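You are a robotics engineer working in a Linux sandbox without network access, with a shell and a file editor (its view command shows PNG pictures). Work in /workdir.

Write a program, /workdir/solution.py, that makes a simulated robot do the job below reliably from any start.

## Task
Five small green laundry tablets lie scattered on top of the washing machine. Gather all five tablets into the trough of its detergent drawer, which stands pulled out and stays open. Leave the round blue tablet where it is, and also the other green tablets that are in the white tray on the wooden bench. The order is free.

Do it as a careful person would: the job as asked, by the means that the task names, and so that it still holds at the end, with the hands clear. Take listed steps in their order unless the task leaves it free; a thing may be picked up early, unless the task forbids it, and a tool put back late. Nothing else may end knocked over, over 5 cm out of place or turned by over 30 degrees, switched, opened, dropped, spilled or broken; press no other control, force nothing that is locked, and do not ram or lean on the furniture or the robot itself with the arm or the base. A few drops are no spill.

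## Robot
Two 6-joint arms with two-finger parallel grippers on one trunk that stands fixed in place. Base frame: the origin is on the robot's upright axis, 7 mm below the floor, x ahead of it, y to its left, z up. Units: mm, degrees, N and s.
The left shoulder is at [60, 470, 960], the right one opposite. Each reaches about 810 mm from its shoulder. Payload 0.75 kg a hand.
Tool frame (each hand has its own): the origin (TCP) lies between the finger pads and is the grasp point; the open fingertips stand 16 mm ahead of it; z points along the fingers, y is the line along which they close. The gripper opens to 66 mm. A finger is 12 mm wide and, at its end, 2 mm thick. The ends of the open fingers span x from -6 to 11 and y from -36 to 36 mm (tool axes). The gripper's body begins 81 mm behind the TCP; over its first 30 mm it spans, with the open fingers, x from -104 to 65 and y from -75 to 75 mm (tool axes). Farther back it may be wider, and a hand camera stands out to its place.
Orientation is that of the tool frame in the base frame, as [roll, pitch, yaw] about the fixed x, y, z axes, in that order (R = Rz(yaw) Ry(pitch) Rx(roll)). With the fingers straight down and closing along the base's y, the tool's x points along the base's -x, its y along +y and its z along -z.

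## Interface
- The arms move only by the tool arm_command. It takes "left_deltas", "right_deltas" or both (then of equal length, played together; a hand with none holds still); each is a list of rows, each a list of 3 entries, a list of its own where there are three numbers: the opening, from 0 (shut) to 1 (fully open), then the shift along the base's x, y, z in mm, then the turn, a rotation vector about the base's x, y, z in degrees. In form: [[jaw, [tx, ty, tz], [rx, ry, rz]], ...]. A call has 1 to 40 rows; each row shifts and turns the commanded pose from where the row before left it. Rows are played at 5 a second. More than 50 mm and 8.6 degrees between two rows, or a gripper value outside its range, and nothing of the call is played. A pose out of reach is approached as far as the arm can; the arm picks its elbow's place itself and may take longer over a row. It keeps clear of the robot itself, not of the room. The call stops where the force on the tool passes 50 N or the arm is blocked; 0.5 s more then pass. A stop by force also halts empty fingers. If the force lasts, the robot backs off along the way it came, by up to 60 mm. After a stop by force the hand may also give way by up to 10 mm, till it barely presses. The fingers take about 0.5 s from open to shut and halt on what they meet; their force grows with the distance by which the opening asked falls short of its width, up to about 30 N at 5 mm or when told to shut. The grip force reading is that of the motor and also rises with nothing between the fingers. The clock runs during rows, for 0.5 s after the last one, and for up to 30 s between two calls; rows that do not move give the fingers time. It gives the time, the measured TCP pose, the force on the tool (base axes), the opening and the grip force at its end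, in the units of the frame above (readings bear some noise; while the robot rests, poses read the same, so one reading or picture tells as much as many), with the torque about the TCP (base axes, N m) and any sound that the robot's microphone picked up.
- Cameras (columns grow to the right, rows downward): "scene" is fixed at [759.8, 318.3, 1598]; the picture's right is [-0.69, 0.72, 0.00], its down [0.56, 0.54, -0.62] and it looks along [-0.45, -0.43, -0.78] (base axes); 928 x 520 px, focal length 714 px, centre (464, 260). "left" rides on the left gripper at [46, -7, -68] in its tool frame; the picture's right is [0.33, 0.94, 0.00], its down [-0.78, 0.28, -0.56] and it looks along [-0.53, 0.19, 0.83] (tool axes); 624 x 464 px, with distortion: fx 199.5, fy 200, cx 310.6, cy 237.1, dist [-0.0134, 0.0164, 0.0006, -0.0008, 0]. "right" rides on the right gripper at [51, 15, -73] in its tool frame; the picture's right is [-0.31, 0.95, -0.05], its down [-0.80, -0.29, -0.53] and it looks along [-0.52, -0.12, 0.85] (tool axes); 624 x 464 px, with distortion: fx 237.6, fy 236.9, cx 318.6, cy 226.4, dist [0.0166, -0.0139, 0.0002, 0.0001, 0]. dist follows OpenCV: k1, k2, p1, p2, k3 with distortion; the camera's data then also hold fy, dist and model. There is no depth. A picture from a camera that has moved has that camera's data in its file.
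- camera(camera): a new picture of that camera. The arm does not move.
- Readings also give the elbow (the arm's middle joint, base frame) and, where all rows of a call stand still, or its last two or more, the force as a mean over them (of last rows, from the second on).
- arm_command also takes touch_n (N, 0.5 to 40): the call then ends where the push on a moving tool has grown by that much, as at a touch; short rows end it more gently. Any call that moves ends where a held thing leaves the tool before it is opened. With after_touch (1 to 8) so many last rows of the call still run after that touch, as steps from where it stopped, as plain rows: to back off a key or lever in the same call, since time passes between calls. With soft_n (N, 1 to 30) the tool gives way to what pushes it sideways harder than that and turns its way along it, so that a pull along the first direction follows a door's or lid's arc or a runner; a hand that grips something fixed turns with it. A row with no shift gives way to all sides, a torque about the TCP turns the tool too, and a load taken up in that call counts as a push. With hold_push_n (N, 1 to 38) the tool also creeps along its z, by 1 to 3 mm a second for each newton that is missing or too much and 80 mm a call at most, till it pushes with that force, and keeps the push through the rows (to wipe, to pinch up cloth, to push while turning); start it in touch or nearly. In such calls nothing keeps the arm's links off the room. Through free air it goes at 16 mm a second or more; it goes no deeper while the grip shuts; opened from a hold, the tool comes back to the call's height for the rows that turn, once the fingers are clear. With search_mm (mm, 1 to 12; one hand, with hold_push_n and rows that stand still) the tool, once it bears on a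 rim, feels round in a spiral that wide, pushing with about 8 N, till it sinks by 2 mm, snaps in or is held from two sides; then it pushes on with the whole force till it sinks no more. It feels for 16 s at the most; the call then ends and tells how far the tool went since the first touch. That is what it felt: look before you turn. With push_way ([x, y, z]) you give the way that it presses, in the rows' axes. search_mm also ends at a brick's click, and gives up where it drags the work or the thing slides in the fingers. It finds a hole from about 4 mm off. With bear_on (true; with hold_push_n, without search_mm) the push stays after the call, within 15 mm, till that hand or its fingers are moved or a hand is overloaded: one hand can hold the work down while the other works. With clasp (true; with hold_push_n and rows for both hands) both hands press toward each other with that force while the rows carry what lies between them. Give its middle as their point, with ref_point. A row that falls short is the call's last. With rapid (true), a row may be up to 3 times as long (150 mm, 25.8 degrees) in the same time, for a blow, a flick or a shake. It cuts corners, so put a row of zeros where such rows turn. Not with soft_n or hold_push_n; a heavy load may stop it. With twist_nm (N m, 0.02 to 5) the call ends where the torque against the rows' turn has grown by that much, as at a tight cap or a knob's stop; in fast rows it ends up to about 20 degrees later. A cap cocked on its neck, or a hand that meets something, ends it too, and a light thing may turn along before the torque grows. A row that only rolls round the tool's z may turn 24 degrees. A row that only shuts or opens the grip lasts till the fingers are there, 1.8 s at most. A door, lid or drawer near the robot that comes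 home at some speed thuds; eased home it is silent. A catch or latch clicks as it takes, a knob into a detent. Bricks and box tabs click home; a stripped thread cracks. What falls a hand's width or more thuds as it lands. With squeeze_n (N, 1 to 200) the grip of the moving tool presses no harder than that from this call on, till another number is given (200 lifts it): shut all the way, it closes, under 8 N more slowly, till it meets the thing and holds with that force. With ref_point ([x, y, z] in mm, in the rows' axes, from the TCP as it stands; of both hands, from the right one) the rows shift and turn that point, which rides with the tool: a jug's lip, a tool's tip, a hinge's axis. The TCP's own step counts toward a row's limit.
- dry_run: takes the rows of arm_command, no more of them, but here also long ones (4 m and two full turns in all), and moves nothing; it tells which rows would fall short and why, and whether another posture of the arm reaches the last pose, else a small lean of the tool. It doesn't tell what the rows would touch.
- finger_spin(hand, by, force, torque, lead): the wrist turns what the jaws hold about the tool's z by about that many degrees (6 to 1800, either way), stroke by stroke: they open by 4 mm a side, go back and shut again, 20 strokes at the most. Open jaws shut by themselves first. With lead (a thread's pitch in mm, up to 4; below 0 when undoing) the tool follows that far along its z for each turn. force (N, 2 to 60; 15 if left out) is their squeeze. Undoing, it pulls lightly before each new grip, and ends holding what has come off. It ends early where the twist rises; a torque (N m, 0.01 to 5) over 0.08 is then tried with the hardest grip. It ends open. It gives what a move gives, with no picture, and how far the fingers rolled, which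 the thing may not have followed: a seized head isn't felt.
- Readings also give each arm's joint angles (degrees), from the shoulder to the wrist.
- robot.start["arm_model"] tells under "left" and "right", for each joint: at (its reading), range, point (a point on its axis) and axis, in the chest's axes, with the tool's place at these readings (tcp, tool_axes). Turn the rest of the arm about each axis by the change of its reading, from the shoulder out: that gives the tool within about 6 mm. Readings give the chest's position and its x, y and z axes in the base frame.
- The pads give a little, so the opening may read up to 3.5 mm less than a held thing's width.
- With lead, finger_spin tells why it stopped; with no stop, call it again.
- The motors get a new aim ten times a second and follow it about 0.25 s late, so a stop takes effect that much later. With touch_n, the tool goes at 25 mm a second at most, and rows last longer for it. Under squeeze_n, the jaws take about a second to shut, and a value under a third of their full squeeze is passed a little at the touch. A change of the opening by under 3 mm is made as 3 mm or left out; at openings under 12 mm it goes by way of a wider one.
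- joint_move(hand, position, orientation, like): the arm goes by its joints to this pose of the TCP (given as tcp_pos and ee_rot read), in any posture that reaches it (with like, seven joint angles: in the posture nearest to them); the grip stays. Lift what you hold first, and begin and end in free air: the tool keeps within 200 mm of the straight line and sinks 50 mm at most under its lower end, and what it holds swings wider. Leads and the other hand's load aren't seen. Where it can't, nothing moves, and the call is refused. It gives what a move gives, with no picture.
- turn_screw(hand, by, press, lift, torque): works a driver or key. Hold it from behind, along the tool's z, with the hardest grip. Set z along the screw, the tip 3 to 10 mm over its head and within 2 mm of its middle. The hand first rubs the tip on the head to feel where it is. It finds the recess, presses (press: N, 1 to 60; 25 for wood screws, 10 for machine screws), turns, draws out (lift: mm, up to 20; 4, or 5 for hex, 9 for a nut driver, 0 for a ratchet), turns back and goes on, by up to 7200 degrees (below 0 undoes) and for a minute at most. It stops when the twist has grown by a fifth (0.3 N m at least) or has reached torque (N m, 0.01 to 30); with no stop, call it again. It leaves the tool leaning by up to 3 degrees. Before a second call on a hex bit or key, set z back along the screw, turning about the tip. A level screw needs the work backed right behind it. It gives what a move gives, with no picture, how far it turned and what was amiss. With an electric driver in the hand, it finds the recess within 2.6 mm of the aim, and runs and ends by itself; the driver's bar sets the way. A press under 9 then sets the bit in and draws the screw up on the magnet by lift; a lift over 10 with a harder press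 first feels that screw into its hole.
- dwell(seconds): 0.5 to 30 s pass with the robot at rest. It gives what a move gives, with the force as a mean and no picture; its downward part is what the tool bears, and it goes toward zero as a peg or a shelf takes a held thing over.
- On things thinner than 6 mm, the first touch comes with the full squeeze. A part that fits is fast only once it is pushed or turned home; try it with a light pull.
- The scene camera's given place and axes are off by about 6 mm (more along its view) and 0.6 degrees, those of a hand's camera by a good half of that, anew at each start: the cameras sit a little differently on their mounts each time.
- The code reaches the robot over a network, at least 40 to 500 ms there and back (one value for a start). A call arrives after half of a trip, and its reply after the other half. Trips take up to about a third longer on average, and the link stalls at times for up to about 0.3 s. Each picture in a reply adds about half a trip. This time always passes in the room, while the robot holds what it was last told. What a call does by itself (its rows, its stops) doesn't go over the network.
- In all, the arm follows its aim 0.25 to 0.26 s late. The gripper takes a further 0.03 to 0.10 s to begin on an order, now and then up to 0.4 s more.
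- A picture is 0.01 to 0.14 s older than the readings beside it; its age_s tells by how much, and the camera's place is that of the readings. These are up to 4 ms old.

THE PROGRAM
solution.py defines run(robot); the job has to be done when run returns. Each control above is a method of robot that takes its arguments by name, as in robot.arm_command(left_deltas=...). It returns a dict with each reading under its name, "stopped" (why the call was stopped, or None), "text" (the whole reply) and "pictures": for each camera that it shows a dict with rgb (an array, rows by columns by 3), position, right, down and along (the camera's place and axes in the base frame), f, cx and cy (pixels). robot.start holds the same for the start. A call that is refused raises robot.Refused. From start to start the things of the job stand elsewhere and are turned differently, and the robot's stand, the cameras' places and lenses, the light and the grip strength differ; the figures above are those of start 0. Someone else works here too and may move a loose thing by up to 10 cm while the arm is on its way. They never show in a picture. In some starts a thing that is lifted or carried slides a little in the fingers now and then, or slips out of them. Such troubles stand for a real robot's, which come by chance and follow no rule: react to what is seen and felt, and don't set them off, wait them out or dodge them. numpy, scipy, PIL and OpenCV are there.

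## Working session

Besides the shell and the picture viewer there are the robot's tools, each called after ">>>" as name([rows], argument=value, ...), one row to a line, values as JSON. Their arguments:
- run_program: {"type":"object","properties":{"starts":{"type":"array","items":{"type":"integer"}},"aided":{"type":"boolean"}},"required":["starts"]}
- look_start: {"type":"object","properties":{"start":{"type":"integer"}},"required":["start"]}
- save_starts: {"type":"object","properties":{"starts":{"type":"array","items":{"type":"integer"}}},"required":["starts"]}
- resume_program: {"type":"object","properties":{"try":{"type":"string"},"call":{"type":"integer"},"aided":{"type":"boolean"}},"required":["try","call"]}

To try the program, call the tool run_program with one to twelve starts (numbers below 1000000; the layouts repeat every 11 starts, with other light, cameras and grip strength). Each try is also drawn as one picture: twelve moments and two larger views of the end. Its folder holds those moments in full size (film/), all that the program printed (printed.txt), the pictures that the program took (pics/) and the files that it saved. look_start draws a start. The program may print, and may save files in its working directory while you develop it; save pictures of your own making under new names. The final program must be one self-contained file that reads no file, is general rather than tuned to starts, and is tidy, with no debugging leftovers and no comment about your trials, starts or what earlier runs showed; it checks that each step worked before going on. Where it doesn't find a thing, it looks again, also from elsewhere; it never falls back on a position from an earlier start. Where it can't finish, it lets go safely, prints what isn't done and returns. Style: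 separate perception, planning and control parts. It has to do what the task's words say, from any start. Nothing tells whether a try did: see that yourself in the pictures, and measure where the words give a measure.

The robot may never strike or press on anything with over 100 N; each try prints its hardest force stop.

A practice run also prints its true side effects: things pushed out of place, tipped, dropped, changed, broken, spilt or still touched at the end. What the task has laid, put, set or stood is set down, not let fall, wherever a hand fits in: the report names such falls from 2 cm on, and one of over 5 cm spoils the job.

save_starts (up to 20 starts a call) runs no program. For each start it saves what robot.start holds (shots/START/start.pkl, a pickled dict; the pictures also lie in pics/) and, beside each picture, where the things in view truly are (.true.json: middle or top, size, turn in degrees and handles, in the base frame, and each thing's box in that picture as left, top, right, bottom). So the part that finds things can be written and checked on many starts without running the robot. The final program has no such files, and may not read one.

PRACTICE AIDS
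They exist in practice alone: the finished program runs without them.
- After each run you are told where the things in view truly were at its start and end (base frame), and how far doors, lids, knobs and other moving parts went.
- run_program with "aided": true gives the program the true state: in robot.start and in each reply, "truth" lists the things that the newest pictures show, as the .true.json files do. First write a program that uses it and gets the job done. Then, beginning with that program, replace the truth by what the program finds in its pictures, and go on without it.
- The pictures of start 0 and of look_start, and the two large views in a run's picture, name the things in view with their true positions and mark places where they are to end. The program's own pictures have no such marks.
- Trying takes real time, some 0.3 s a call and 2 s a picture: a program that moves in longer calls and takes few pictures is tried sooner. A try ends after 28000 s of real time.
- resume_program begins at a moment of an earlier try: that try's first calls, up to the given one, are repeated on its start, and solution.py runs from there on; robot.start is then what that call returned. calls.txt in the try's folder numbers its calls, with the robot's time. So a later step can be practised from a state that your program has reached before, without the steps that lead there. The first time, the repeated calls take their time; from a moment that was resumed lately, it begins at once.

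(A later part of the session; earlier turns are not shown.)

>>> run_program(starts=[300,301,302,303,304,305,306,307,308,309,310])

```text
start 300: the program ran to its end; ended at 361 s after 136 calls; force stops 0; side effects: none; picture: runs/015_start300/film.png
truly, at the start (base frame, mm): laundry tablet middle [536.0, 92.0, 868.0], turned 81.0 degrees; inside of the detergent drawer top [349.0, 144.0, 761.0], turned -88.0 degrees; laundry tablet middle [539.0, 33.0, 868.0], turned 4.0 degrees; laundry tablet middle [563.0, -25.0, 868.0], turned 67.0 degrees; laundry tablet middle [589.0, -159.0, 868.0], turned -19.0 degrees; laundry tablet middle [523.0, 160.0, 868.0], turned -165.0 degrees; washing machine programme dial middle [432.0, -35.0, 800.0], turned to 0.0 degrees (shut 0.0, open 250.0); detergent drawer middle [345.0, 144.0, 789.0], slid to 194.0 (shut 0.0, open 200.0); washing machine start button middle [453.0, -308.0, 787.0], slid to -0.0 (shut 0.0, open 3.0); cistern tablet middle [588.0, 120.0, 868.0], turned -88.0 degrees; laundry tablet middle [512.0, -455.0, 910.0], turned -88.0 degrees; sponge middle [391.0, -497.0, 913.0]; laundry tablet middle [562.0, -453.0, 910.0], turned -61.0 degrees
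truly, at the end (base frame, mm): laundry tablet middle [366.0, 99.0, 769.0], turned 1.0 degrees; inside of the detergent drawer top [349.0, 144.0, 761.0], turned -88.0 degrees; laundry tablet middle [330.0, 165.0, 769.0], turned -176.0 degrees; laundry tablet middle [372.0, 138.0, 769.0], turned 3.0 degrees; laundry tablet middle [386.0, 181.0, 769.0], turned -1.0 degrees; laundry tablet middle [312.0, 122.0, 769.0], turned -178.0 degrees; sponge middle [391.0, -497.0, 913.0]; laundry tablet middle [512.0, -455.0, 910.0], turned -88.0 degrees; laundry tablet middle [514.0, -500.0, 910.0], turned -79.0 degrees; laundry tablet middle [516.0, -545.0, 910.0], turned -70.0 degrees; pod tray middle [539.0, -499.0, 915.0], turned -88.0 degrees; nail brush middle [404.0, -667.0, 914.0], turned -19.0 degrees; laundry tablet middle [562.0, -453.0, 910.0], turned -61.0 degrees; laundry tablet middle [564.0, -498.0, 910.0], turned -52.0 degrees; laundry tablet middle [566.0, -542.0, 910.0], turned -43.0 degrees; dryer water tank middle [483.0, -521.0, 802.0], turned -88.0 degrees
truly, parts that move: washing machine programme dial turns from 0 (shut) to 250 (open) degrees: 0 at the start, 0 to 0 on the way, 0 at the end; detergent drawer slides from 0 (shut) to 200 (open) mm: 194 at the start, 194 to 194 on the way, 194 at the end; washing machine start button slides from 0 (shut) to 3 (open) mm: -0 at the start, -0 to -0 on the way, -0 at the end; washing machine door turns from 0 (shut) to 130 (open) degrees: 0 at the start, 0 to 0 on the way, 0 at the end
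Done: all five tablets lie in the detergent drawer.

start 301: the program ran to its end; ended at 423 s after 178 calls; force stops 0; side effects: none; picture: runs/015_start301/film.png
truly, at the start (base frame, mm): laundry tablet middle [565.0, 64.0, 876.0], turned -158.0 degrees; inside of the detergent drawer top [341.0, 160.0, 769.0], turned -92.0 degrees; laundry tablet middle [610.0, -60.0, 876.0], turned 151.0 degrees; laundry tablet middle [608.0, -174.0, 876.0], turned -35.0 degrees; laundry tablet middle [608.0, -119.0, 876.0], turned 16.0 degrees; laundry tablet middle [497.0, -78.0, 876.0], turned -127.0 degrees; detergent drawer middle [336.0, 161.0, 797.0], slid to 187.0 (shut 0.0, open 200.0); washing machine start button middle [398.0, -299.0, 795.0], slid to -0.0 (shut 0.0, open 3.0); laundry tablet middle [445.0, -450.0, 918.0], turned -92.0 degrees; washing machine programme dial middle [401.0, -25.0, 808.0], turned to 0.0 degrees (shut 0.0, open 250.0); laundry tablet middle [495.0, -452.0, 918.0], turned -65.0 degrees; laundry tablet middle [443.0, -495.0, 918.0], turned -83.0 degrees; pod tray middle [468.0, -496.0, 923.0], turned -92.0 degrees; sponge middle [338.0, -521.0, 921.0]; laundry tablet middle [493.0, -497.0, 918.0], turned -56.0 degrees; cistern tablet middle [621.0, -412.0, 914.0], turned -92.0 degrees
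truly, at the end (base frame, mm): laundry tablet middle [345.0, 202.0, 777.0], turned -2.0 degrees; inside of the detergent drawer top [341.0, 160.0, 769.0], turned -92.0 degrees; laundry tablet middle [307.0, 176.0, 777.0], turned -2.0 degrees; laundry tablet middle [309.0, 124.0, 777.0], turned -93.0 degrees; laundry tablet middle [348.0, 145.0, 777.0], turned 178.0 degrees; laundry tablet middle [387.0, 181.0, 777.0], turned -92.0 degrees; sponge middle [338.0, -521.0, 921.0]; laundry tablet middle [445.0, -450.0, 918.0], turned -92.0 degrees; laundry tablet middle [443.0, -495.0, 918.0], turned -83.0 degrees; laundry tablet middle [441.0, -540.0, 918.0], turned -74.0 degrees; pod tray middle [468.0, -496.0, 923.0], turned -92.0 degrees; laundry tablet middle [495.0, -452.0, 918.0], turned -65.0 degrees; laundry tablet middle [493.0, -497.0, 918.0], turned -56.0 degrees; laundry tablet middle [491.0, -542.0, 918.0], turned -47.0 degrees; nail brush middle [314.0, -675.0, 922.0], turned -39.0 degrees; dryer water tank middle [410.0, -513.0, 810.0], turned -92.0 degrees
truly, parts that move: detergent drawer slides from 0 (shut) to 200 (open) mm: 187 at the start, 187 to 187 on the way, 187 at the end; washing machine start button slides from 0 (shut) to 3 (open) mm: -0 at the start, -0 to -0 on the way, -0 at the end; washing machine programme dial turns from 0 (shut) to 250 (open) degrees: 0 at the start, 0 to 0 on the way, 0 at the end; washing machine drum turns from 0 (shut) to 360 (open) degrees: 0 at the start, 0 to 0 on the way, 0 at the end
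Done: all five tablets lie in the detergent drawer.

start 302: the program ran to its end; ended at 450 s after 190 calls; force stops 0; side effects: none; picture: runs/015_start302/film.png
truly, at the start (base frame, mm): laundry tablet middle [568.0, 142.0, 877.0], turned 170.0 degrees; inside of the detergent drawer top [350.0, 128.0, 770.0], turned -90.0 degrees; laundry tablet middle [553.0, -52.0, 877.0], turned 32.0 degrees; laundry tablet middle [505.0, -120.0, 877.0], turned -149.0 degrees; laundry tablet middle [463.0, -210.0, 877.0], turned -169.0 degrees; laundry tablet middle [595.0, -182.0, 877.0], turned 103.0 degrees; washing machine start button middle [397.0, -329.0, 796.0], slid to -0.0 (shut 0.0, open 3.0); washing machine programme dial middle [390.0, -54.0, 809.0], turned to 0.0 degrees (shut 0.0, open 250.0); laundry tablet middle [449.0, -478.0, 919.0], turned -90.0 degrees; laundry tablet middle [499.0, -478.0, 919.0], turned -63.0 degrees; cistern tablet middle [616.0, -43.0, 877.0], turned -90.0 degrees; laundry tablet middle [448.0, -523.0, 919.0], turned -81.0 degrees; pod tray middle [473.0, -523.0, 924.0], turned -90.0 degrees; laundry tablet middle [498.0, -523.0, 919.0], turned -54.0 degrees; cistern tablet middle [624.0, -434.0, 915.0], turned -90.0 degrees; sponge middle [350.0, -558.0, 922.0]
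truly, at the end (base frame, mm): laundry tablet middle [310.0, 89.0, 778.0], turned 0.0 degrees; inside of the detergent drawer top [350.0, 128.0, 770.0], turned -90.0 degrees; laundry tablet middle [306.0, 151.0, 778.0], turned 1.0 degrees; laundry tablet middle [344.0, 151.0, 778.0], turned 0.0 degrees; laundry tablet middle [378.0, 151.0, 778.0], turned -91.0 degrees; laundry tablet middle [366.0, 107.0, 778.0], turned 180.0 degrees; sponge middle [350.0, -558.0, 922.0]; laundry tablet middle [449.0, -478.0, 919.0], turned -90.0 degrees; laundry tablet middle [448.0, -523.0, 919.0], turned -81.0 degrees; pod tray middle [473.0, -523.0, 924.0], turned -90.0 degrees; laundry tablet middle [499.0, -478.0, 919.0], turned -63.0 degrees; laundry tablet middle [448.0, -568.0, 919.0], turned -72.0 degrees; laundry tablet middle [498.0, -523.0, 919.0], turned -54.0 degrees; laundry tablet middle [498.0, -568.0, 919.0], turned -45.0 degrees; nail brush middle [350.0, -694.0, 923.0], turned 5.0 degrees; washing machine start button middle [397.0, -329.0, 796.0], slid to -0.0 (shut 0.0, open 3.0)
truly, parts that move: washing machine start button slides from 0 (shut) to 3 (open) mm: -0 at the start, -0 to -0 on the way, -0 at the end; washing machine programme dial turns from 0 (shut) to 250 (open) degrees: 0 at the start, 0 to 0 on the way, 0 at the end; detergent drawer slides from 0 (shut) to 200 (open) mm: 159.3 at the start, 159.3 to 159.3 on the way, 159.3 at the end
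A step didn't work: stopped in row 10 (right hand): the held thing left the tool; the commanded pose is now the measured one
Done: all five tablets lie in the detergent drawer.

start 303: the program ran to its end; ended at 237 s after 95 calls; force stops 0; side effects: none; picture: runs/015_start303/film.png
truly, at the start (base frame, mm): laundry tablet middle [630.0, -421.0, 862.0], turned 90.0 degrees; inside of the detergent drawer top [370.0, -267.0, 755.0], turned -128.0 degrees; laundry tablet middle [484.0, -447.0, 862.0], turned -121.0 degrees; laundry tablet middle [403.0, -608.0, 862.0], turned 46.0 degrees; laundry tablet middle [351.0, -669.0, 862.0], turned -130.0 degrees; laundry tablet middle [484.0, -637.0, 862.0], turned 120.0 degrees; cistern tablet middle [550.0, -529.0, 863.0], turned -128.0 degrees; washing machine programme dial middle [317.0, -458.0, 795.0], turned to 0.0 degrees (shut 0.0, open 250.0); detergent drawer middle [367.0, -264.0, 784.0], slid to 195.1 (shut 0.0, open 200.0)
truly, at the end (base frame, mm): laundry tablet middle [417.0, -276.0, 763.0], turned 55.0 degrees; inside of the detergent drawer top [370.0, -267.0, 755.0], turned -128.0 degrees; laundry tablet middle [396.0, -233.0, 763.0], turned -128.0 degrees; laundry tablet middle [377.0, -330.0, 763.0], turned 52.0 degrees; laundry tablet middle [355.0, -284.0, 763.0], turned 142.0 degrees; laundry tablet middle [349.0, -222.0, 763.0], turned -38.0 degrees; washing machine programme dial middle [317.0, -458.0, 795.0], turned to 0.0 degrees (shut 0.0, open 250.0); cistern tablet middle [550.0, -529.0, 863.0], turned -128.0 degrees; detergent drawer middle [367.0, -264.0, 784.0], slid to 195.1 (shut 0.0, open 200.0); washing machine start button middle [154.0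, -678.0, 782.0], slid to -0.0 (shut 0.0, open 3.0)
truly, parts that move: washing machine programme dial turns from 0 (shut) to 250 (open) degrees: 0 at the start, 0 to 0 on the way, 0 at the end; detergent drawer slides from 0 (shut) to 200 (open) mm: 195.1 at the start, 195.1 to 195.1 on the way, 195.1 at the end; washing machine door turns from 0 (shut) to 130 (open) degrees: 0 at the start, 0 to 0 on the way, 0 at the end; washing machine drum turns from 0 (shut) to 360 (open) degrees: 0 at the start, 0 to 0 on the way, 0 at the end; washing machine start button slides from 0 (shut) to 3 (open) mm: -0 at the start, -0 to -0 on the way, -0 at the end
Done: all five tablets lie in the detergent drawer.

start 304: the program ran to its end; ended at 301 s after 116 calls; force stops 0; side effects: none; picture: runs/015_start304/film.png
truly, at the start (base frame, mm): laundry tablet middle [518.0, 39.0, 879.0], turned 124.0 degrees; inside of the detergent drawer top [319.0, -45.0, 772.0], turned -86.0 degrees; laundry tablet middle [554.0, -56.0, 879.0], turned -136.0 degrees; laundry tablet middle [566.0, -281.0, 879.0], turned -34.0 degrees; laundry tablet middle [594.0, -352.0, 879.0], turned -67.0 degrees; laundry tablet middle [641.0, -243.0, 879.0], turned 122.0 degrees; washing machine programme dial middle [372.0, -224.0, 811.0], turned to 0.0 degrees (shut 0.0, open 250.0); detergent drawer middle [315.0, -45.0, 800.0], slid to 160.5 (shut 0.0, open 200.0); basin pop-up stopper middle [705.0, 606.0, 776.0], slid to 10.0 (shut 0.0, open 10.0); cistern tablet middle [593.0, -127.0, 879.0], turned -86.0 degrees
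truly, at the end (base frame, mm): laundry tablet middle [359.0, 1.0, 780.0], turned 1.0 degrees; inside of the detergent drawer top [319.0, -45.0, 772.0], turned -86.0 degrees; laundry tablet middle [364.0, -75.0, 780.0], turned -174.0 degrees; laundry tablet middle [284.0, -62.0, 780.0], turned -177.0 degrees; laundry tablet middle [325.0, -40.0, 780.0], turned 4.0 degrees; laundry tablet middle [460.0, -642.0, 921.0], turned -86.0 degrees; washing machine start button middle [398.0, -497.0, 798.0], slid to -0.0 (shut 0.0, open 3.0); laundry tablet middle [510.0, -639.0, 921.0], turned -59.0 degrees; sponge middle [340.0, -732.0, 925.0]; laundry tablet middle [463.0, -687.0, 921.0], turned -77.0 degrees; washing machine programme dial middle [372.0, -224.0, 811.0], turned to 0.0 degrees (shut 0.0, open 250.0); pod tray middle [488.0, -686.0, 926.0], turned -86.0 degrees; laundry tablet middle [513.0, -684.0, 921.0], turned -50.0 degrees; laundry tablet middle [466.0, -732.0, 921.0], turned -68.0 degrees; cistern tablet middle [632.0, -586.0, 917.0], turned -86.0 degrees; laundry tablet middle [516.0, -729.0, 921.0], turned -41.0 degrees
truly, parts that move: washing machine programme dial turns from 0 (shut) to 250 (open) degrees: 0 at the start, 0 to 0 on the way, 0 at the end; detergent drawer slides from 0 (shut) to 200 (open) mm: 160.5 at the start, 160.5 to 160.5 on the way, 160.5 at the end; basin pop-up stopper slides from 0 (shut) to 10 (open) mm: 10 at the start, 10 to 10 on the way, 10 at the end; washing machine start button slides from 0 (shut) to 3 (open) mm: -0 at the start, -0 to -0 on the way, -0 at the end; washing machine door turns from 0 (shut) to 130 (open) degrees: 0 at the start, 0 to 0 on the way, 0 at the end; soap dispenser battery cover turns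 from 0 (shut) to 115 (open) degrees: -0 at the start, -0 to -0 on the way, -0 at the end
Done: all five tablets lie in the detergent drawer.

start 305: the program ran to its end; ended at 446 s after 164 calls; force stops 0; side effects: none; picture: runs/015_start305/film.png
truly, at the start (base frame, mm): laundry tablet middle [462.0, 104.0, 870.0], turned -36.0 degrees; inside of the detergent drawer top [340.0, 111.0, 763.0], turned -84.0 degrees; laundry tablet middle [563.0, 84.0, 870.0], turned -54.0 degrees; laundry tablet middle [597.0, -193.0, 870.0], turned -14.0 degrees; laundry tablet middle [636.0, -88.0, 870.0], turned 165.0 degrees; laundry tablet middle [655.0, -169.0, 870.0], turned -6.0 degrees; detergent drawer middle [335.0, 111.0, 791.0], slid to 171.5 (shut 0.0, open 200.0); washing machine programme dial middle [412.0, -64.0, 802.0], turned to 0.0 degrees (shut 0.0, open 250.0); washing machine start button middle [451.0, -335.0, 789.0], slid to -0.0 (shut 0.0, open 3.0); laundry tablet middle [520.0, -478.0, 912.0], turned -84.0 degrees; cistern tablet middle [627.0, 57.0, 870.0], turned -84.0 degrees; laundry tablet middle [570.0, -472.0, 912.0], turned -57.0 degrees; sponge middle [406.0, -552.0, 916.0]; laundry tablet middle [525.0, -523.0, 912.0], turned -75.0 degrees; pod tray middle [550.0, -520.0, 917.0], turned -84.0 degrees; laundry tablet middle [575.0, -517.0, 912.0], turned -48.0 degrees
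truly, at the end (base frame, mm): laundry tablet middle [313.0, 61.0, 771.0], turned -81.0 degrees; inside of the detergent drawer top [340.0, 111.0, 763.0], turned -84.0 degrees; laundry tablet middle [297.0, 111.0, 771.0], turned -174.0 degrees; laundry tablet middle [338.0, 134.0, 771.0], turned 96.0 degrees; laundry tablet middle [375.0, 137.0, 771.0], turned -174.0 degrees; laundry tablet middle [374.0, 91.0, 771.0], turned -174.0 degrees; sponge middle [406.0, -552.0, 916.0]; laundry tablet middle [520.0, -478.0, 912.0], turned -84.0 degrees; laundry tablet middle [525.0, -523.0, 912.0], turned -75.0 degrees; pod tray middle [550.0, -520.0, 917.0], turned -84.0 degrees; laundry tablet middle [530.0, -567.0, 912.0], turned -66.0 degrees; laundry tablet middle [570.0, -472.0, 912.0], turned -57.0 degrees; laundry tablet middle [575.0, -517.0, 912.0], turned -48.0 degrees; nail brush middle [484.0, -671.0, 916.0], turned -24.0 degrees; washing machine start button middle [451.0, -335.0, 789.0], slid to -0.0 (shut 0.0, open 3.0); laundry tablet middle [579.0, -562.0, 912.0], turned -39.0 degrees
truly, parts that move: detergent drawer slides from 0 (shut) to 200 (open) mm: 171.5 at the start, 171.3 to 171.5 on the way, 171.3 at the end; washing machine programme dial turns from 0 (shut) to 250 (open) degrees: 0 at the start, 0 to 0 on the way, 0 at the end; washing machine start button slides from 0 (shut) to 3 (open) mm: -0 at the start, -0 to -0 on the way, -0 at the end
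Done: all five tablets lie in the detergent drawer.

start 306: the program ran to its end; ended at 380 s after 159 calls; force stops 0; side effects: none; picture: runs/015_start306/film.png
truly, at the start (base frame, mm): laundry tablet middle [587.0, 47.0, 874.0], turned 54.0 degrees; inside of the detergent drawer top [331.0, 53.0, 767.0], turned -91.0 degrees; laundry tablet middle [476.0, 29.0, 874.0], turned 56.0 degrees; laundry tablet middle [494.0, -204.0, 874.0], turned -24.0 degrees; laundry tablet middle [599.0, -253.0, 874.0], turned 5.0 degrees; laundry tablet middle [700.0, -123.0, 874.0], turned 86.0 degrees; detergent drawer middle [327.0, 54.0, 796.0], slid to 173.4 (shut 0.0, open 200.0); washing machine programme dial middle [384.0, -130.0, 807.0], turned to 0.0 degrees (shut 0.0, open 250.0); cistern tablet middle [612.0, -49.0, 875.0], turned -91.0 degrees; washing machine start button middle [389.0, -404.0, 794.0], slid to -0.0 (shut 0.0, open 3.0); sponge middle [319.0, -541.0, 920.0]
truly, at the end (base frame, mm): laundry tablet middle [377.0, 11.0, 775.0], turned 29.0 degrees; inside of the detergent drawer top [331.0, 53.0, 767.0], turned -91.0 degrees; laundry tablet middle [289.0, 33.0, 775.0], turned -87.0 degrees; laundry tablet middle [377.0, 75.0, 775.0], turned 89.0 degrees; laundry tablet middle [331.0, 30.0, 775.0], turned 179.0 degrees; laundry tablet middle [331.0, 77.0, 775.0], turned 180.0 degrees; sponge middle [319.0, -541.0, 920.0]; laundry tablet middle [440.0, -553.0, 916.0], turned -91.0 degrees; laundry tablet middle [490.0, -554.0, 916.0], turned -64.0 degrees; pod tray middle [464.0, -599.0, 921.0], turned -91.0 degrees; laundry tablet middle [489.0, -599.0, 916.0], turned -55.0 degrees; laundry tablet middle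 [439.0, -643.0, 916.0], turned -73.0 degrees; washing machine start button middle [389.0, -404.0, 794.0], slid to -0.0 (shut 0.0, open 3.0); dryer water tank middle [407.0, -618.0, 809.0], turned -91.0 degrees; cistern tablet middle [616.0, -511.0, 913.0], turned -91.0 degrees; nail brush middle [339.0, -792.0, 921.0], turned -3.0 degrees
truly, parts that move: detergent drawer slides from 0 (shut) to 200 (open) mm: 173.4 at the start, 173.4 to 173.4 on the way, 173.4 at the end; washing machine programme dial turns from 0 (shut) to 250 (open) degrees: 0 at the start, 0 to 0 on the way, 0 at the end; washing machine start button slides from 0 (shut) to 3 (open) mm: -0 at the start, -0 to -0 on the way, -0 at the end; washing machine door turns from 0 (shut) to 130 (open) degrees: 0 at the start, 0 to 0 on the way, 0 at the end
Done: all five tablets lie in the detergent drawer.

start 307: the program ran to its end; ended at 365 s after 155 calls; force stops 0; side effects: none; picture: runs/015_start307/film.png
truly, at the start (base frame, mm): laundry tablet middle [512.0, 48.0, 871.0], turned -27.0 degrees; inside of the detergent drawer top [334.0, 199.0, 764.0], turned -85.0 degrees; laundry tablet middle [564.0, 207.0, 871.0], turned -18.0 degrees; laundry tablet middle [509.0, -97.0, 871.0], turned 78.0 degrees; laundry tablet middle [590.0, -82.0, 871.0], turned -39.0 degrees; laundry tablet middle [624.0, 43.0, 871.0], turned -147.0 degrees; washing machine programme dial middle [414.0, 24.0, 804.0], turned to 0.0 degrees (shut 0.0, open 250.0); washing machine start button middle [449.0, -248.0, 790.0], slid to -0.0 (shut 0.0, open 3.0); detergent drawer middle [330.0, 199.0, 792.0], slid to 182.1 (shut 0.0, open 200.0); laundry tablet middle [515.0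, -392.0, 913.0], turned -85.0 degrees; sponge middle [391.0, -463.0, 917.0]; laundry tablet middle [565.0, -387.0, 913.0], turned -58.0 degrees; laundry tablet middle [519.0, -436.0, 913.0], turned -76.0 degrees; cistern tablet middle [633.0, 117.0, 871.0], turned -85.0 degrees; pod tray middle [544.0, -434.0, 918.0], turned -85.0 degrees; laundry tablet middle [569.0, -432.0, 913.0], turned -49.0 degrees
truly, at the end (base frame, mm): laundry tablet middle [288.0, 216.0, 772.0], turned -175.0 degrees; inside of the detergent drawer top [334.0, 199.0, 764.0], turned -85.0 degrees; laundry tablet middle [331.0, 242.0, 772.0], turned -84.0 degrees; laundry tablet middle [339.0, 153.0, 772.0], turned 5.0 degrees; laundry tablet middle [336.0, 190.0, 772.0], turned -85.0 degrees; laundry tablet middle [377.0, 223.0, 772.0], turned 5.0 degrees; sponge middle [391.0, -463.0, 917.0]; laundry tablet middle [515.0, -392.0, 913.0], turned -85.0 degrees; laundry tablet middle [519.0, -436.0, 913.0], turned -76.0 degrees; laundry tablet middle [524.0, -481.0, 913.0], turned -67.0 degrees; nail brush middle [441.0, -613.0, 917.0], turned 39.0 degrees; pod tray middle [544.0, -434.0, 918.0], turned -85.0 degrees; laundry tablet middle [565.0, -387.0, 913.0], turned -58.0 degrees; laundry tablet middle [569.0, -432.0, 913.0], turned -49.0 degrees; laundry tablet middle [573.0, -477.0, 913.0], turned -40.0 degrees; dryer water tank middle [489.0, -459.0, 805.0], turned -85.0 degrees
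truly, parts that move: washing machine programme dial turns from 0 (shut) to 250 (open) degrees: 0 at the start, 0 to 0 on the way, 0 at the end; washing machine start button slides from 0 (shut) to 3 (open) mm: -0 at the start, -0 to -0 on the way, -0 at the end; detergent drawer slides from 0 (shut) to 200 (open) mm: 182.1 at the start, 182.1 to 182.1 on the way, 182.1 at the end; washing machine door turns from 0 (shut) to 130 (open) degrees: 0 at the start, 0 to 0 on the way, 0 at the end
Done: all five tablets lie in the detergent drawer.

start 308: the program ran to its end; ended at 348 s after 140 calls; force stops 0; side effects: none; picture: runs/015_start308/film.png
truly, at the start (base frame, mm): laundry tablet middle [485.0, 171.0, 877.0], turned 57.0 degrees; inside of the detergent drawer top [319.0, 103.0, 770.0], turned -83.0 degrees; laundry tablet middle [553.0, 75.0, 877.0], turned 39.0 degrees; laundry tablet middle [541.0, -18.0, 877.0], turned 46.0 degrees; laundry tablet middle [507.0, -163.0, 877.0], turned 132.0 degrees; laundry tablet middle [646.0, -106.0, 877.0], turned -40.0 degrees; washing machine programme dial middle [399.0, -71.0, 810.0], turned to 0.0 degrees (shut 0.0, open 250.0); detergent drawer middle [315.0, 103.0, 799.0], slid to 178.1 (shut 0.0, open 200.0); sponge middle [388.0, -504.0, 923.0]; cistern tablet middle [614.0, 44.0, 878.0], turned -83.0 degrees; laundry tablet middle [509.0, -485.0, 919.0], turned -83.0 degrees; laundry tablet middle [558.0, -479.0, 919.0], turned -56.0 degrees; laundry tablet middle [514.0, -529.0, 919.0], turned -74.0 degrees
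truly, at the end (base frame, mm): laundry tablet middle [324.0, 59.0, 778.0], turned 97.0 degrees; inside of the detergent drawer top [320.0, 103.0, 770.0], turned -83.0 degrees; laundry tablet middle [283.0, 82.0, 778.0], turned -81.0 degrees; laundry tablet middle [318.0, 122.0, 778.0], turned 6.0 degrees; laundry tablet middle [359.0, 86.0, 778.0], turned 7.0 degrees; laundry tablet middle [363.0, 131.0, 778.0], turned 7.0 degrees; sponge middle [388.0, -504.0, 923.0]; laundry tablet middle [509.0, -485.0, 919.0], turned -83.0 degrees; laundry tablet middle [514.0, -529.0, 919.0], turned -74.0 degrees; pod tray middle [539.0, -526.0, 924.0], turned -83.0 degrees; laundry tablet middle [558.0, -479.0, 919.0], turned -56.0 degrees; laundry tablet middle [519.0, -574.0, 919.0], turned -65.0 degrees; laundry tablet middle [563.0, -524.0, 919.0], turned -47.0 degrees; nail brush middle [456.0, -680.0, 924.0], turned -39.0 degrees; washing machine start button middle [439.0, -343.0, 797.0], slid to -0.0 (shut 0.0, open 3.0); laundry tablet middle [569.0, -568.0, 919.0], turned -38.0 degrees
truly, parts that move: washing machine programme dial turns from 0 (shut) to 250 (open) degrees: 0 at the start, 0 to 0 on the way, 0 at the end; detergent drawer slides from 0 (shut) to 200 (open) mm: 178.1 at the start, 177.8 to 178.1 on the way, 177.8 at the end; washing machine start button slides from 0 (shut) to 3 (open) mm: -0 at the start, -0 to -0 on the way, -0 at the end; soap dispenser battery cover turns from 0 (shut) to 115 (open) degrees: -0 at the start, -0 to -0 on the way, -0 at the end
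Done: all five tablets lie in the detergent drawer.

start 309: the program ran to its end; ended at 369 s after 157 calls; force stops 0; side effects: none; picture: runs/015_start309/film.png
truly, at the start (base frame, mm): laundry tablet middle [485.0, 150.0, 877.0], turned -45.0 degrees; inside of the detergent drawer top [328.0, 94.0, 770.0], turned -95.0 degrees; laundry tablet middle [529.0, 51.0, 877.0], turned -58.0 degrees; laundry tablet middle [493.0, -59.0, 877.0], turned 171.0 degrees; laundry tablet middle [506.0, -197.0, 877.0], turned -82.0 degrees; laundry tablet middle [614.0, -133.0, 877.0], turned 54.0 degrees; washing machine programme dial middle [388.0, -94.0, 809.0], turned to 0.0 degrees (shut 0.0, open 250.0); detergent drawer middle [324.0, 95.0, 798.0], slid to 195.7 (shut 0.0, open 200.0); washing machine start button middle [371.0, -368.0, 796.0], slid to -0.0 (shut 0.0, open 3.0)
truly, at the end (base frame, mm): laundry tablet middle [326.0, 52.0, 778.0], turned -96.0 degrees; inside of the detergent drawer top [332.0, 94.0, 770.0], turned -95.0 degrees; laundry tablet middle [282.0, 76.0, 778.0], turned 174.0 degrees; laundry tablet middle [372.0, 67.0, 778.0], turned -5.0 degrees; laundry tablet middle [334.0, 117.0, 778.0], turned -95.0 degrees; laundry tablet middle [377.0, 112.0, 778.0], turned 174.0 degrees; sponge middle [280.0, -549.0, 923.0]; laundry tablet middle [409.0, -521.0, 919.0], turned -95.0 degrees; laundry tablet middle [405.0, -566.0, 919.0], turned -86.0 degrees; laundry tablet middle [459.0, -526.0, 919.0], turned -68.0 degrees; pod tray middle [430.0, -569.0, 924.0], turned -95.0 degrees; laundry tablet middle [455.0, -571.0, 919.0], turned -59.0 degrees; laundry tablet middle [401.0, -611.0, 919.0], turned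 -77.0 degrees; laundry tablet middle [451.0, -616.0, 919.0], turned -50.0 degrees; washing machine start button middle [371.0, -368.0, 796.0], slid to -0.0 (shut 0.0, open 3.0); nail brush middle [302.0, -715.0, 923.0], turned -22.0 degrees
truly, parts that move: washing machine programme dial turns from 0 (shut) to 250 (open) degrees: 0 at the start, 0 to 0 on the way, 0 at the end; detergent drawer slides from 0 (shut) to 200 (open) mm: 195.7 at the start, 192 to 195.7 on the way, 192 at the end; washing machine start button slides from 0 (shut) to 3 (open) mm: -0 at the start, -0 to -0 on the way, -0 at the end; washing machine door turns from 0 (shut) to 130 (open) degrees: 0 at the start, 0 to 0 on the way, 0 at the end
Done: all five tablets lie in the detergent drawer.

start 310: the program ran to its end; ended at 453 s after 180 calls; force stops 0; side effects: none; picture: runs/015_start310/film.png
truly, at the start (base frame, mm): laundry tablet middle [481.0, 144.0, 871.0], turned -71.0 degrees; inside of the detergent drawer top [346.0, 118.0, 764.0], turned -89.0 degrees; laundry tablet middle [571.0, -74.0, 871.0], turned 10.0 degrees; laundry tablet middle [642.0, -73.0, 871.0], turned -54.0 degrees; laundry tablet middle [523.0, -20.0, 871.0], turned 91.0 degrees; laundry tablet middle [633.0, -139.0, 871.0], turned 76.0 degrees; detergent drawer middle [342.0, 119.0, 792.0], slid to 133.9 (shut 0.0, open 200.0); washing machine programme dial middle [363.0, -63.0, 803.0], turned to 0.0 degrees (shut 0.0, open 250.0); washing machine start button middle [374.0, -337.0, 790.0], slid to -0.0 (shut 0.0, open 3.0); cistern tablet middle [631.0, 87.0, 871.0], turned -89.0 degrees; laundry tablet middle [428.0, -486.0, 913.0], turned -89.0 degrees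; laundry tablet middle [478.0, -485.0, 913.0], turned -62.0 degrees; laundry tablet middle [429.0, -531.0, 913.0], turned -80.0 degrees; cistern tablet middle [603.0, -439.0, 909.0], turned -89.0 degrees; pod tray middle [454.0, -531.0, 918.0], turned -89.0 degrees; laundry tablet middle [479.0, -530.0, 913.0], turned -53.0 degrees
truly, at the end (base frame, mm): laundry tablet middle [349.0, 79.0, 772.0], turned -4.0 degrees; inside of the detergent drawer top [346.0, 118.0, 764.0], turned -89.0 degrees; laundry tablet middle [303.0, 125.0, 772.0], turned 1.0 degrees; laundry tablet middle [351.0, 108.0, 780.0], turned -94.0 degrees; laundry tablet middle [299.0, 80.0, 772.0], turned -1.0 degrees; laundry tablet middle [351.0, 142.0, 772.0], turned 178.0 degrees; sponge middle [313.0, -566.0, 916.0]; laundry tablet middle [428.0, -486.0, 913.0], turned -89.0 degrees; laundry tablet middle [429.0, -531.0, 913.0], turned -80.0 degrees; laundry tablet middle [478.0, -485.0, 913.0], turned -62.0 degrees; pod tray middle [454.0, -531.0, 918.0], turned -89.0 degrees; laundry tablet middle [429.0, -576.0, 913.0], turned -71.0 degrees; laundry tablet middle [479.0, -530.0, 913.0], turned -53.0 degrees; laundry tablet middle [479.0, -575.0, 913.0], turned -44.0 degrees; nail brush middle [331.0, -674.0, 917.0], turned -15.0 degrees; washing machine start button middle [374.0, -337.0, 790.0], slid to -0.0 (shut 0.0, open 3.0)
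truly, parts that move: detergent drawer slides from 0 (shut) to 200 (open) mm: 133.9 at the start, 133.9 to 133.9 on the way, 133.9 at the end; washing machine programme dial turns from 0 (shut) to 250 (open) degrees: 0 at the start, 0 to 0 on the way, 0 at the end; washing machine start button slides from 0 (shut) to 3 (open) mm: -0 at the start, -0 to -0 on the way, -0 at the end; washing machine drum turns from 0 (shut) to 360 (open) degrees: 0 at the start, 0 to 0 on the way, 0 at the end
Done: all five tablets lie in the detergent drawer.
```

```bash
cd /workdir && ls runs/015_start304/pics | grep png | tail -6; ls runs/015_start310/pics | grep png | tail -6; python - <<'E'
import glob,cv2,numpy as np
ims=[]
for s in (304,310):
    f=sorted(glob.glob(f'/workdir/runs/015_start{s}/pics/*.png'))
    f=[x for x in f if 'scene' not in x][-1]
    im=cv2.imread(f);cv2.putText(im,f'{s} {f[-13:]}',(5,25),0,.8,(0,255,255),2);ims.append(cv2.resize(im,None,fx=1.25,fy=1.25))
cv2.imwrite('/tmp/p.png',np.hstack(ims))
E
```

```text
122_scene.png
125_right.png
129_right.png
132_right.png
140_right.png
141_scene.png
197_left.png
204_left.png
205_scene.png
207_left.png
209_left.png
211_left.png
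```

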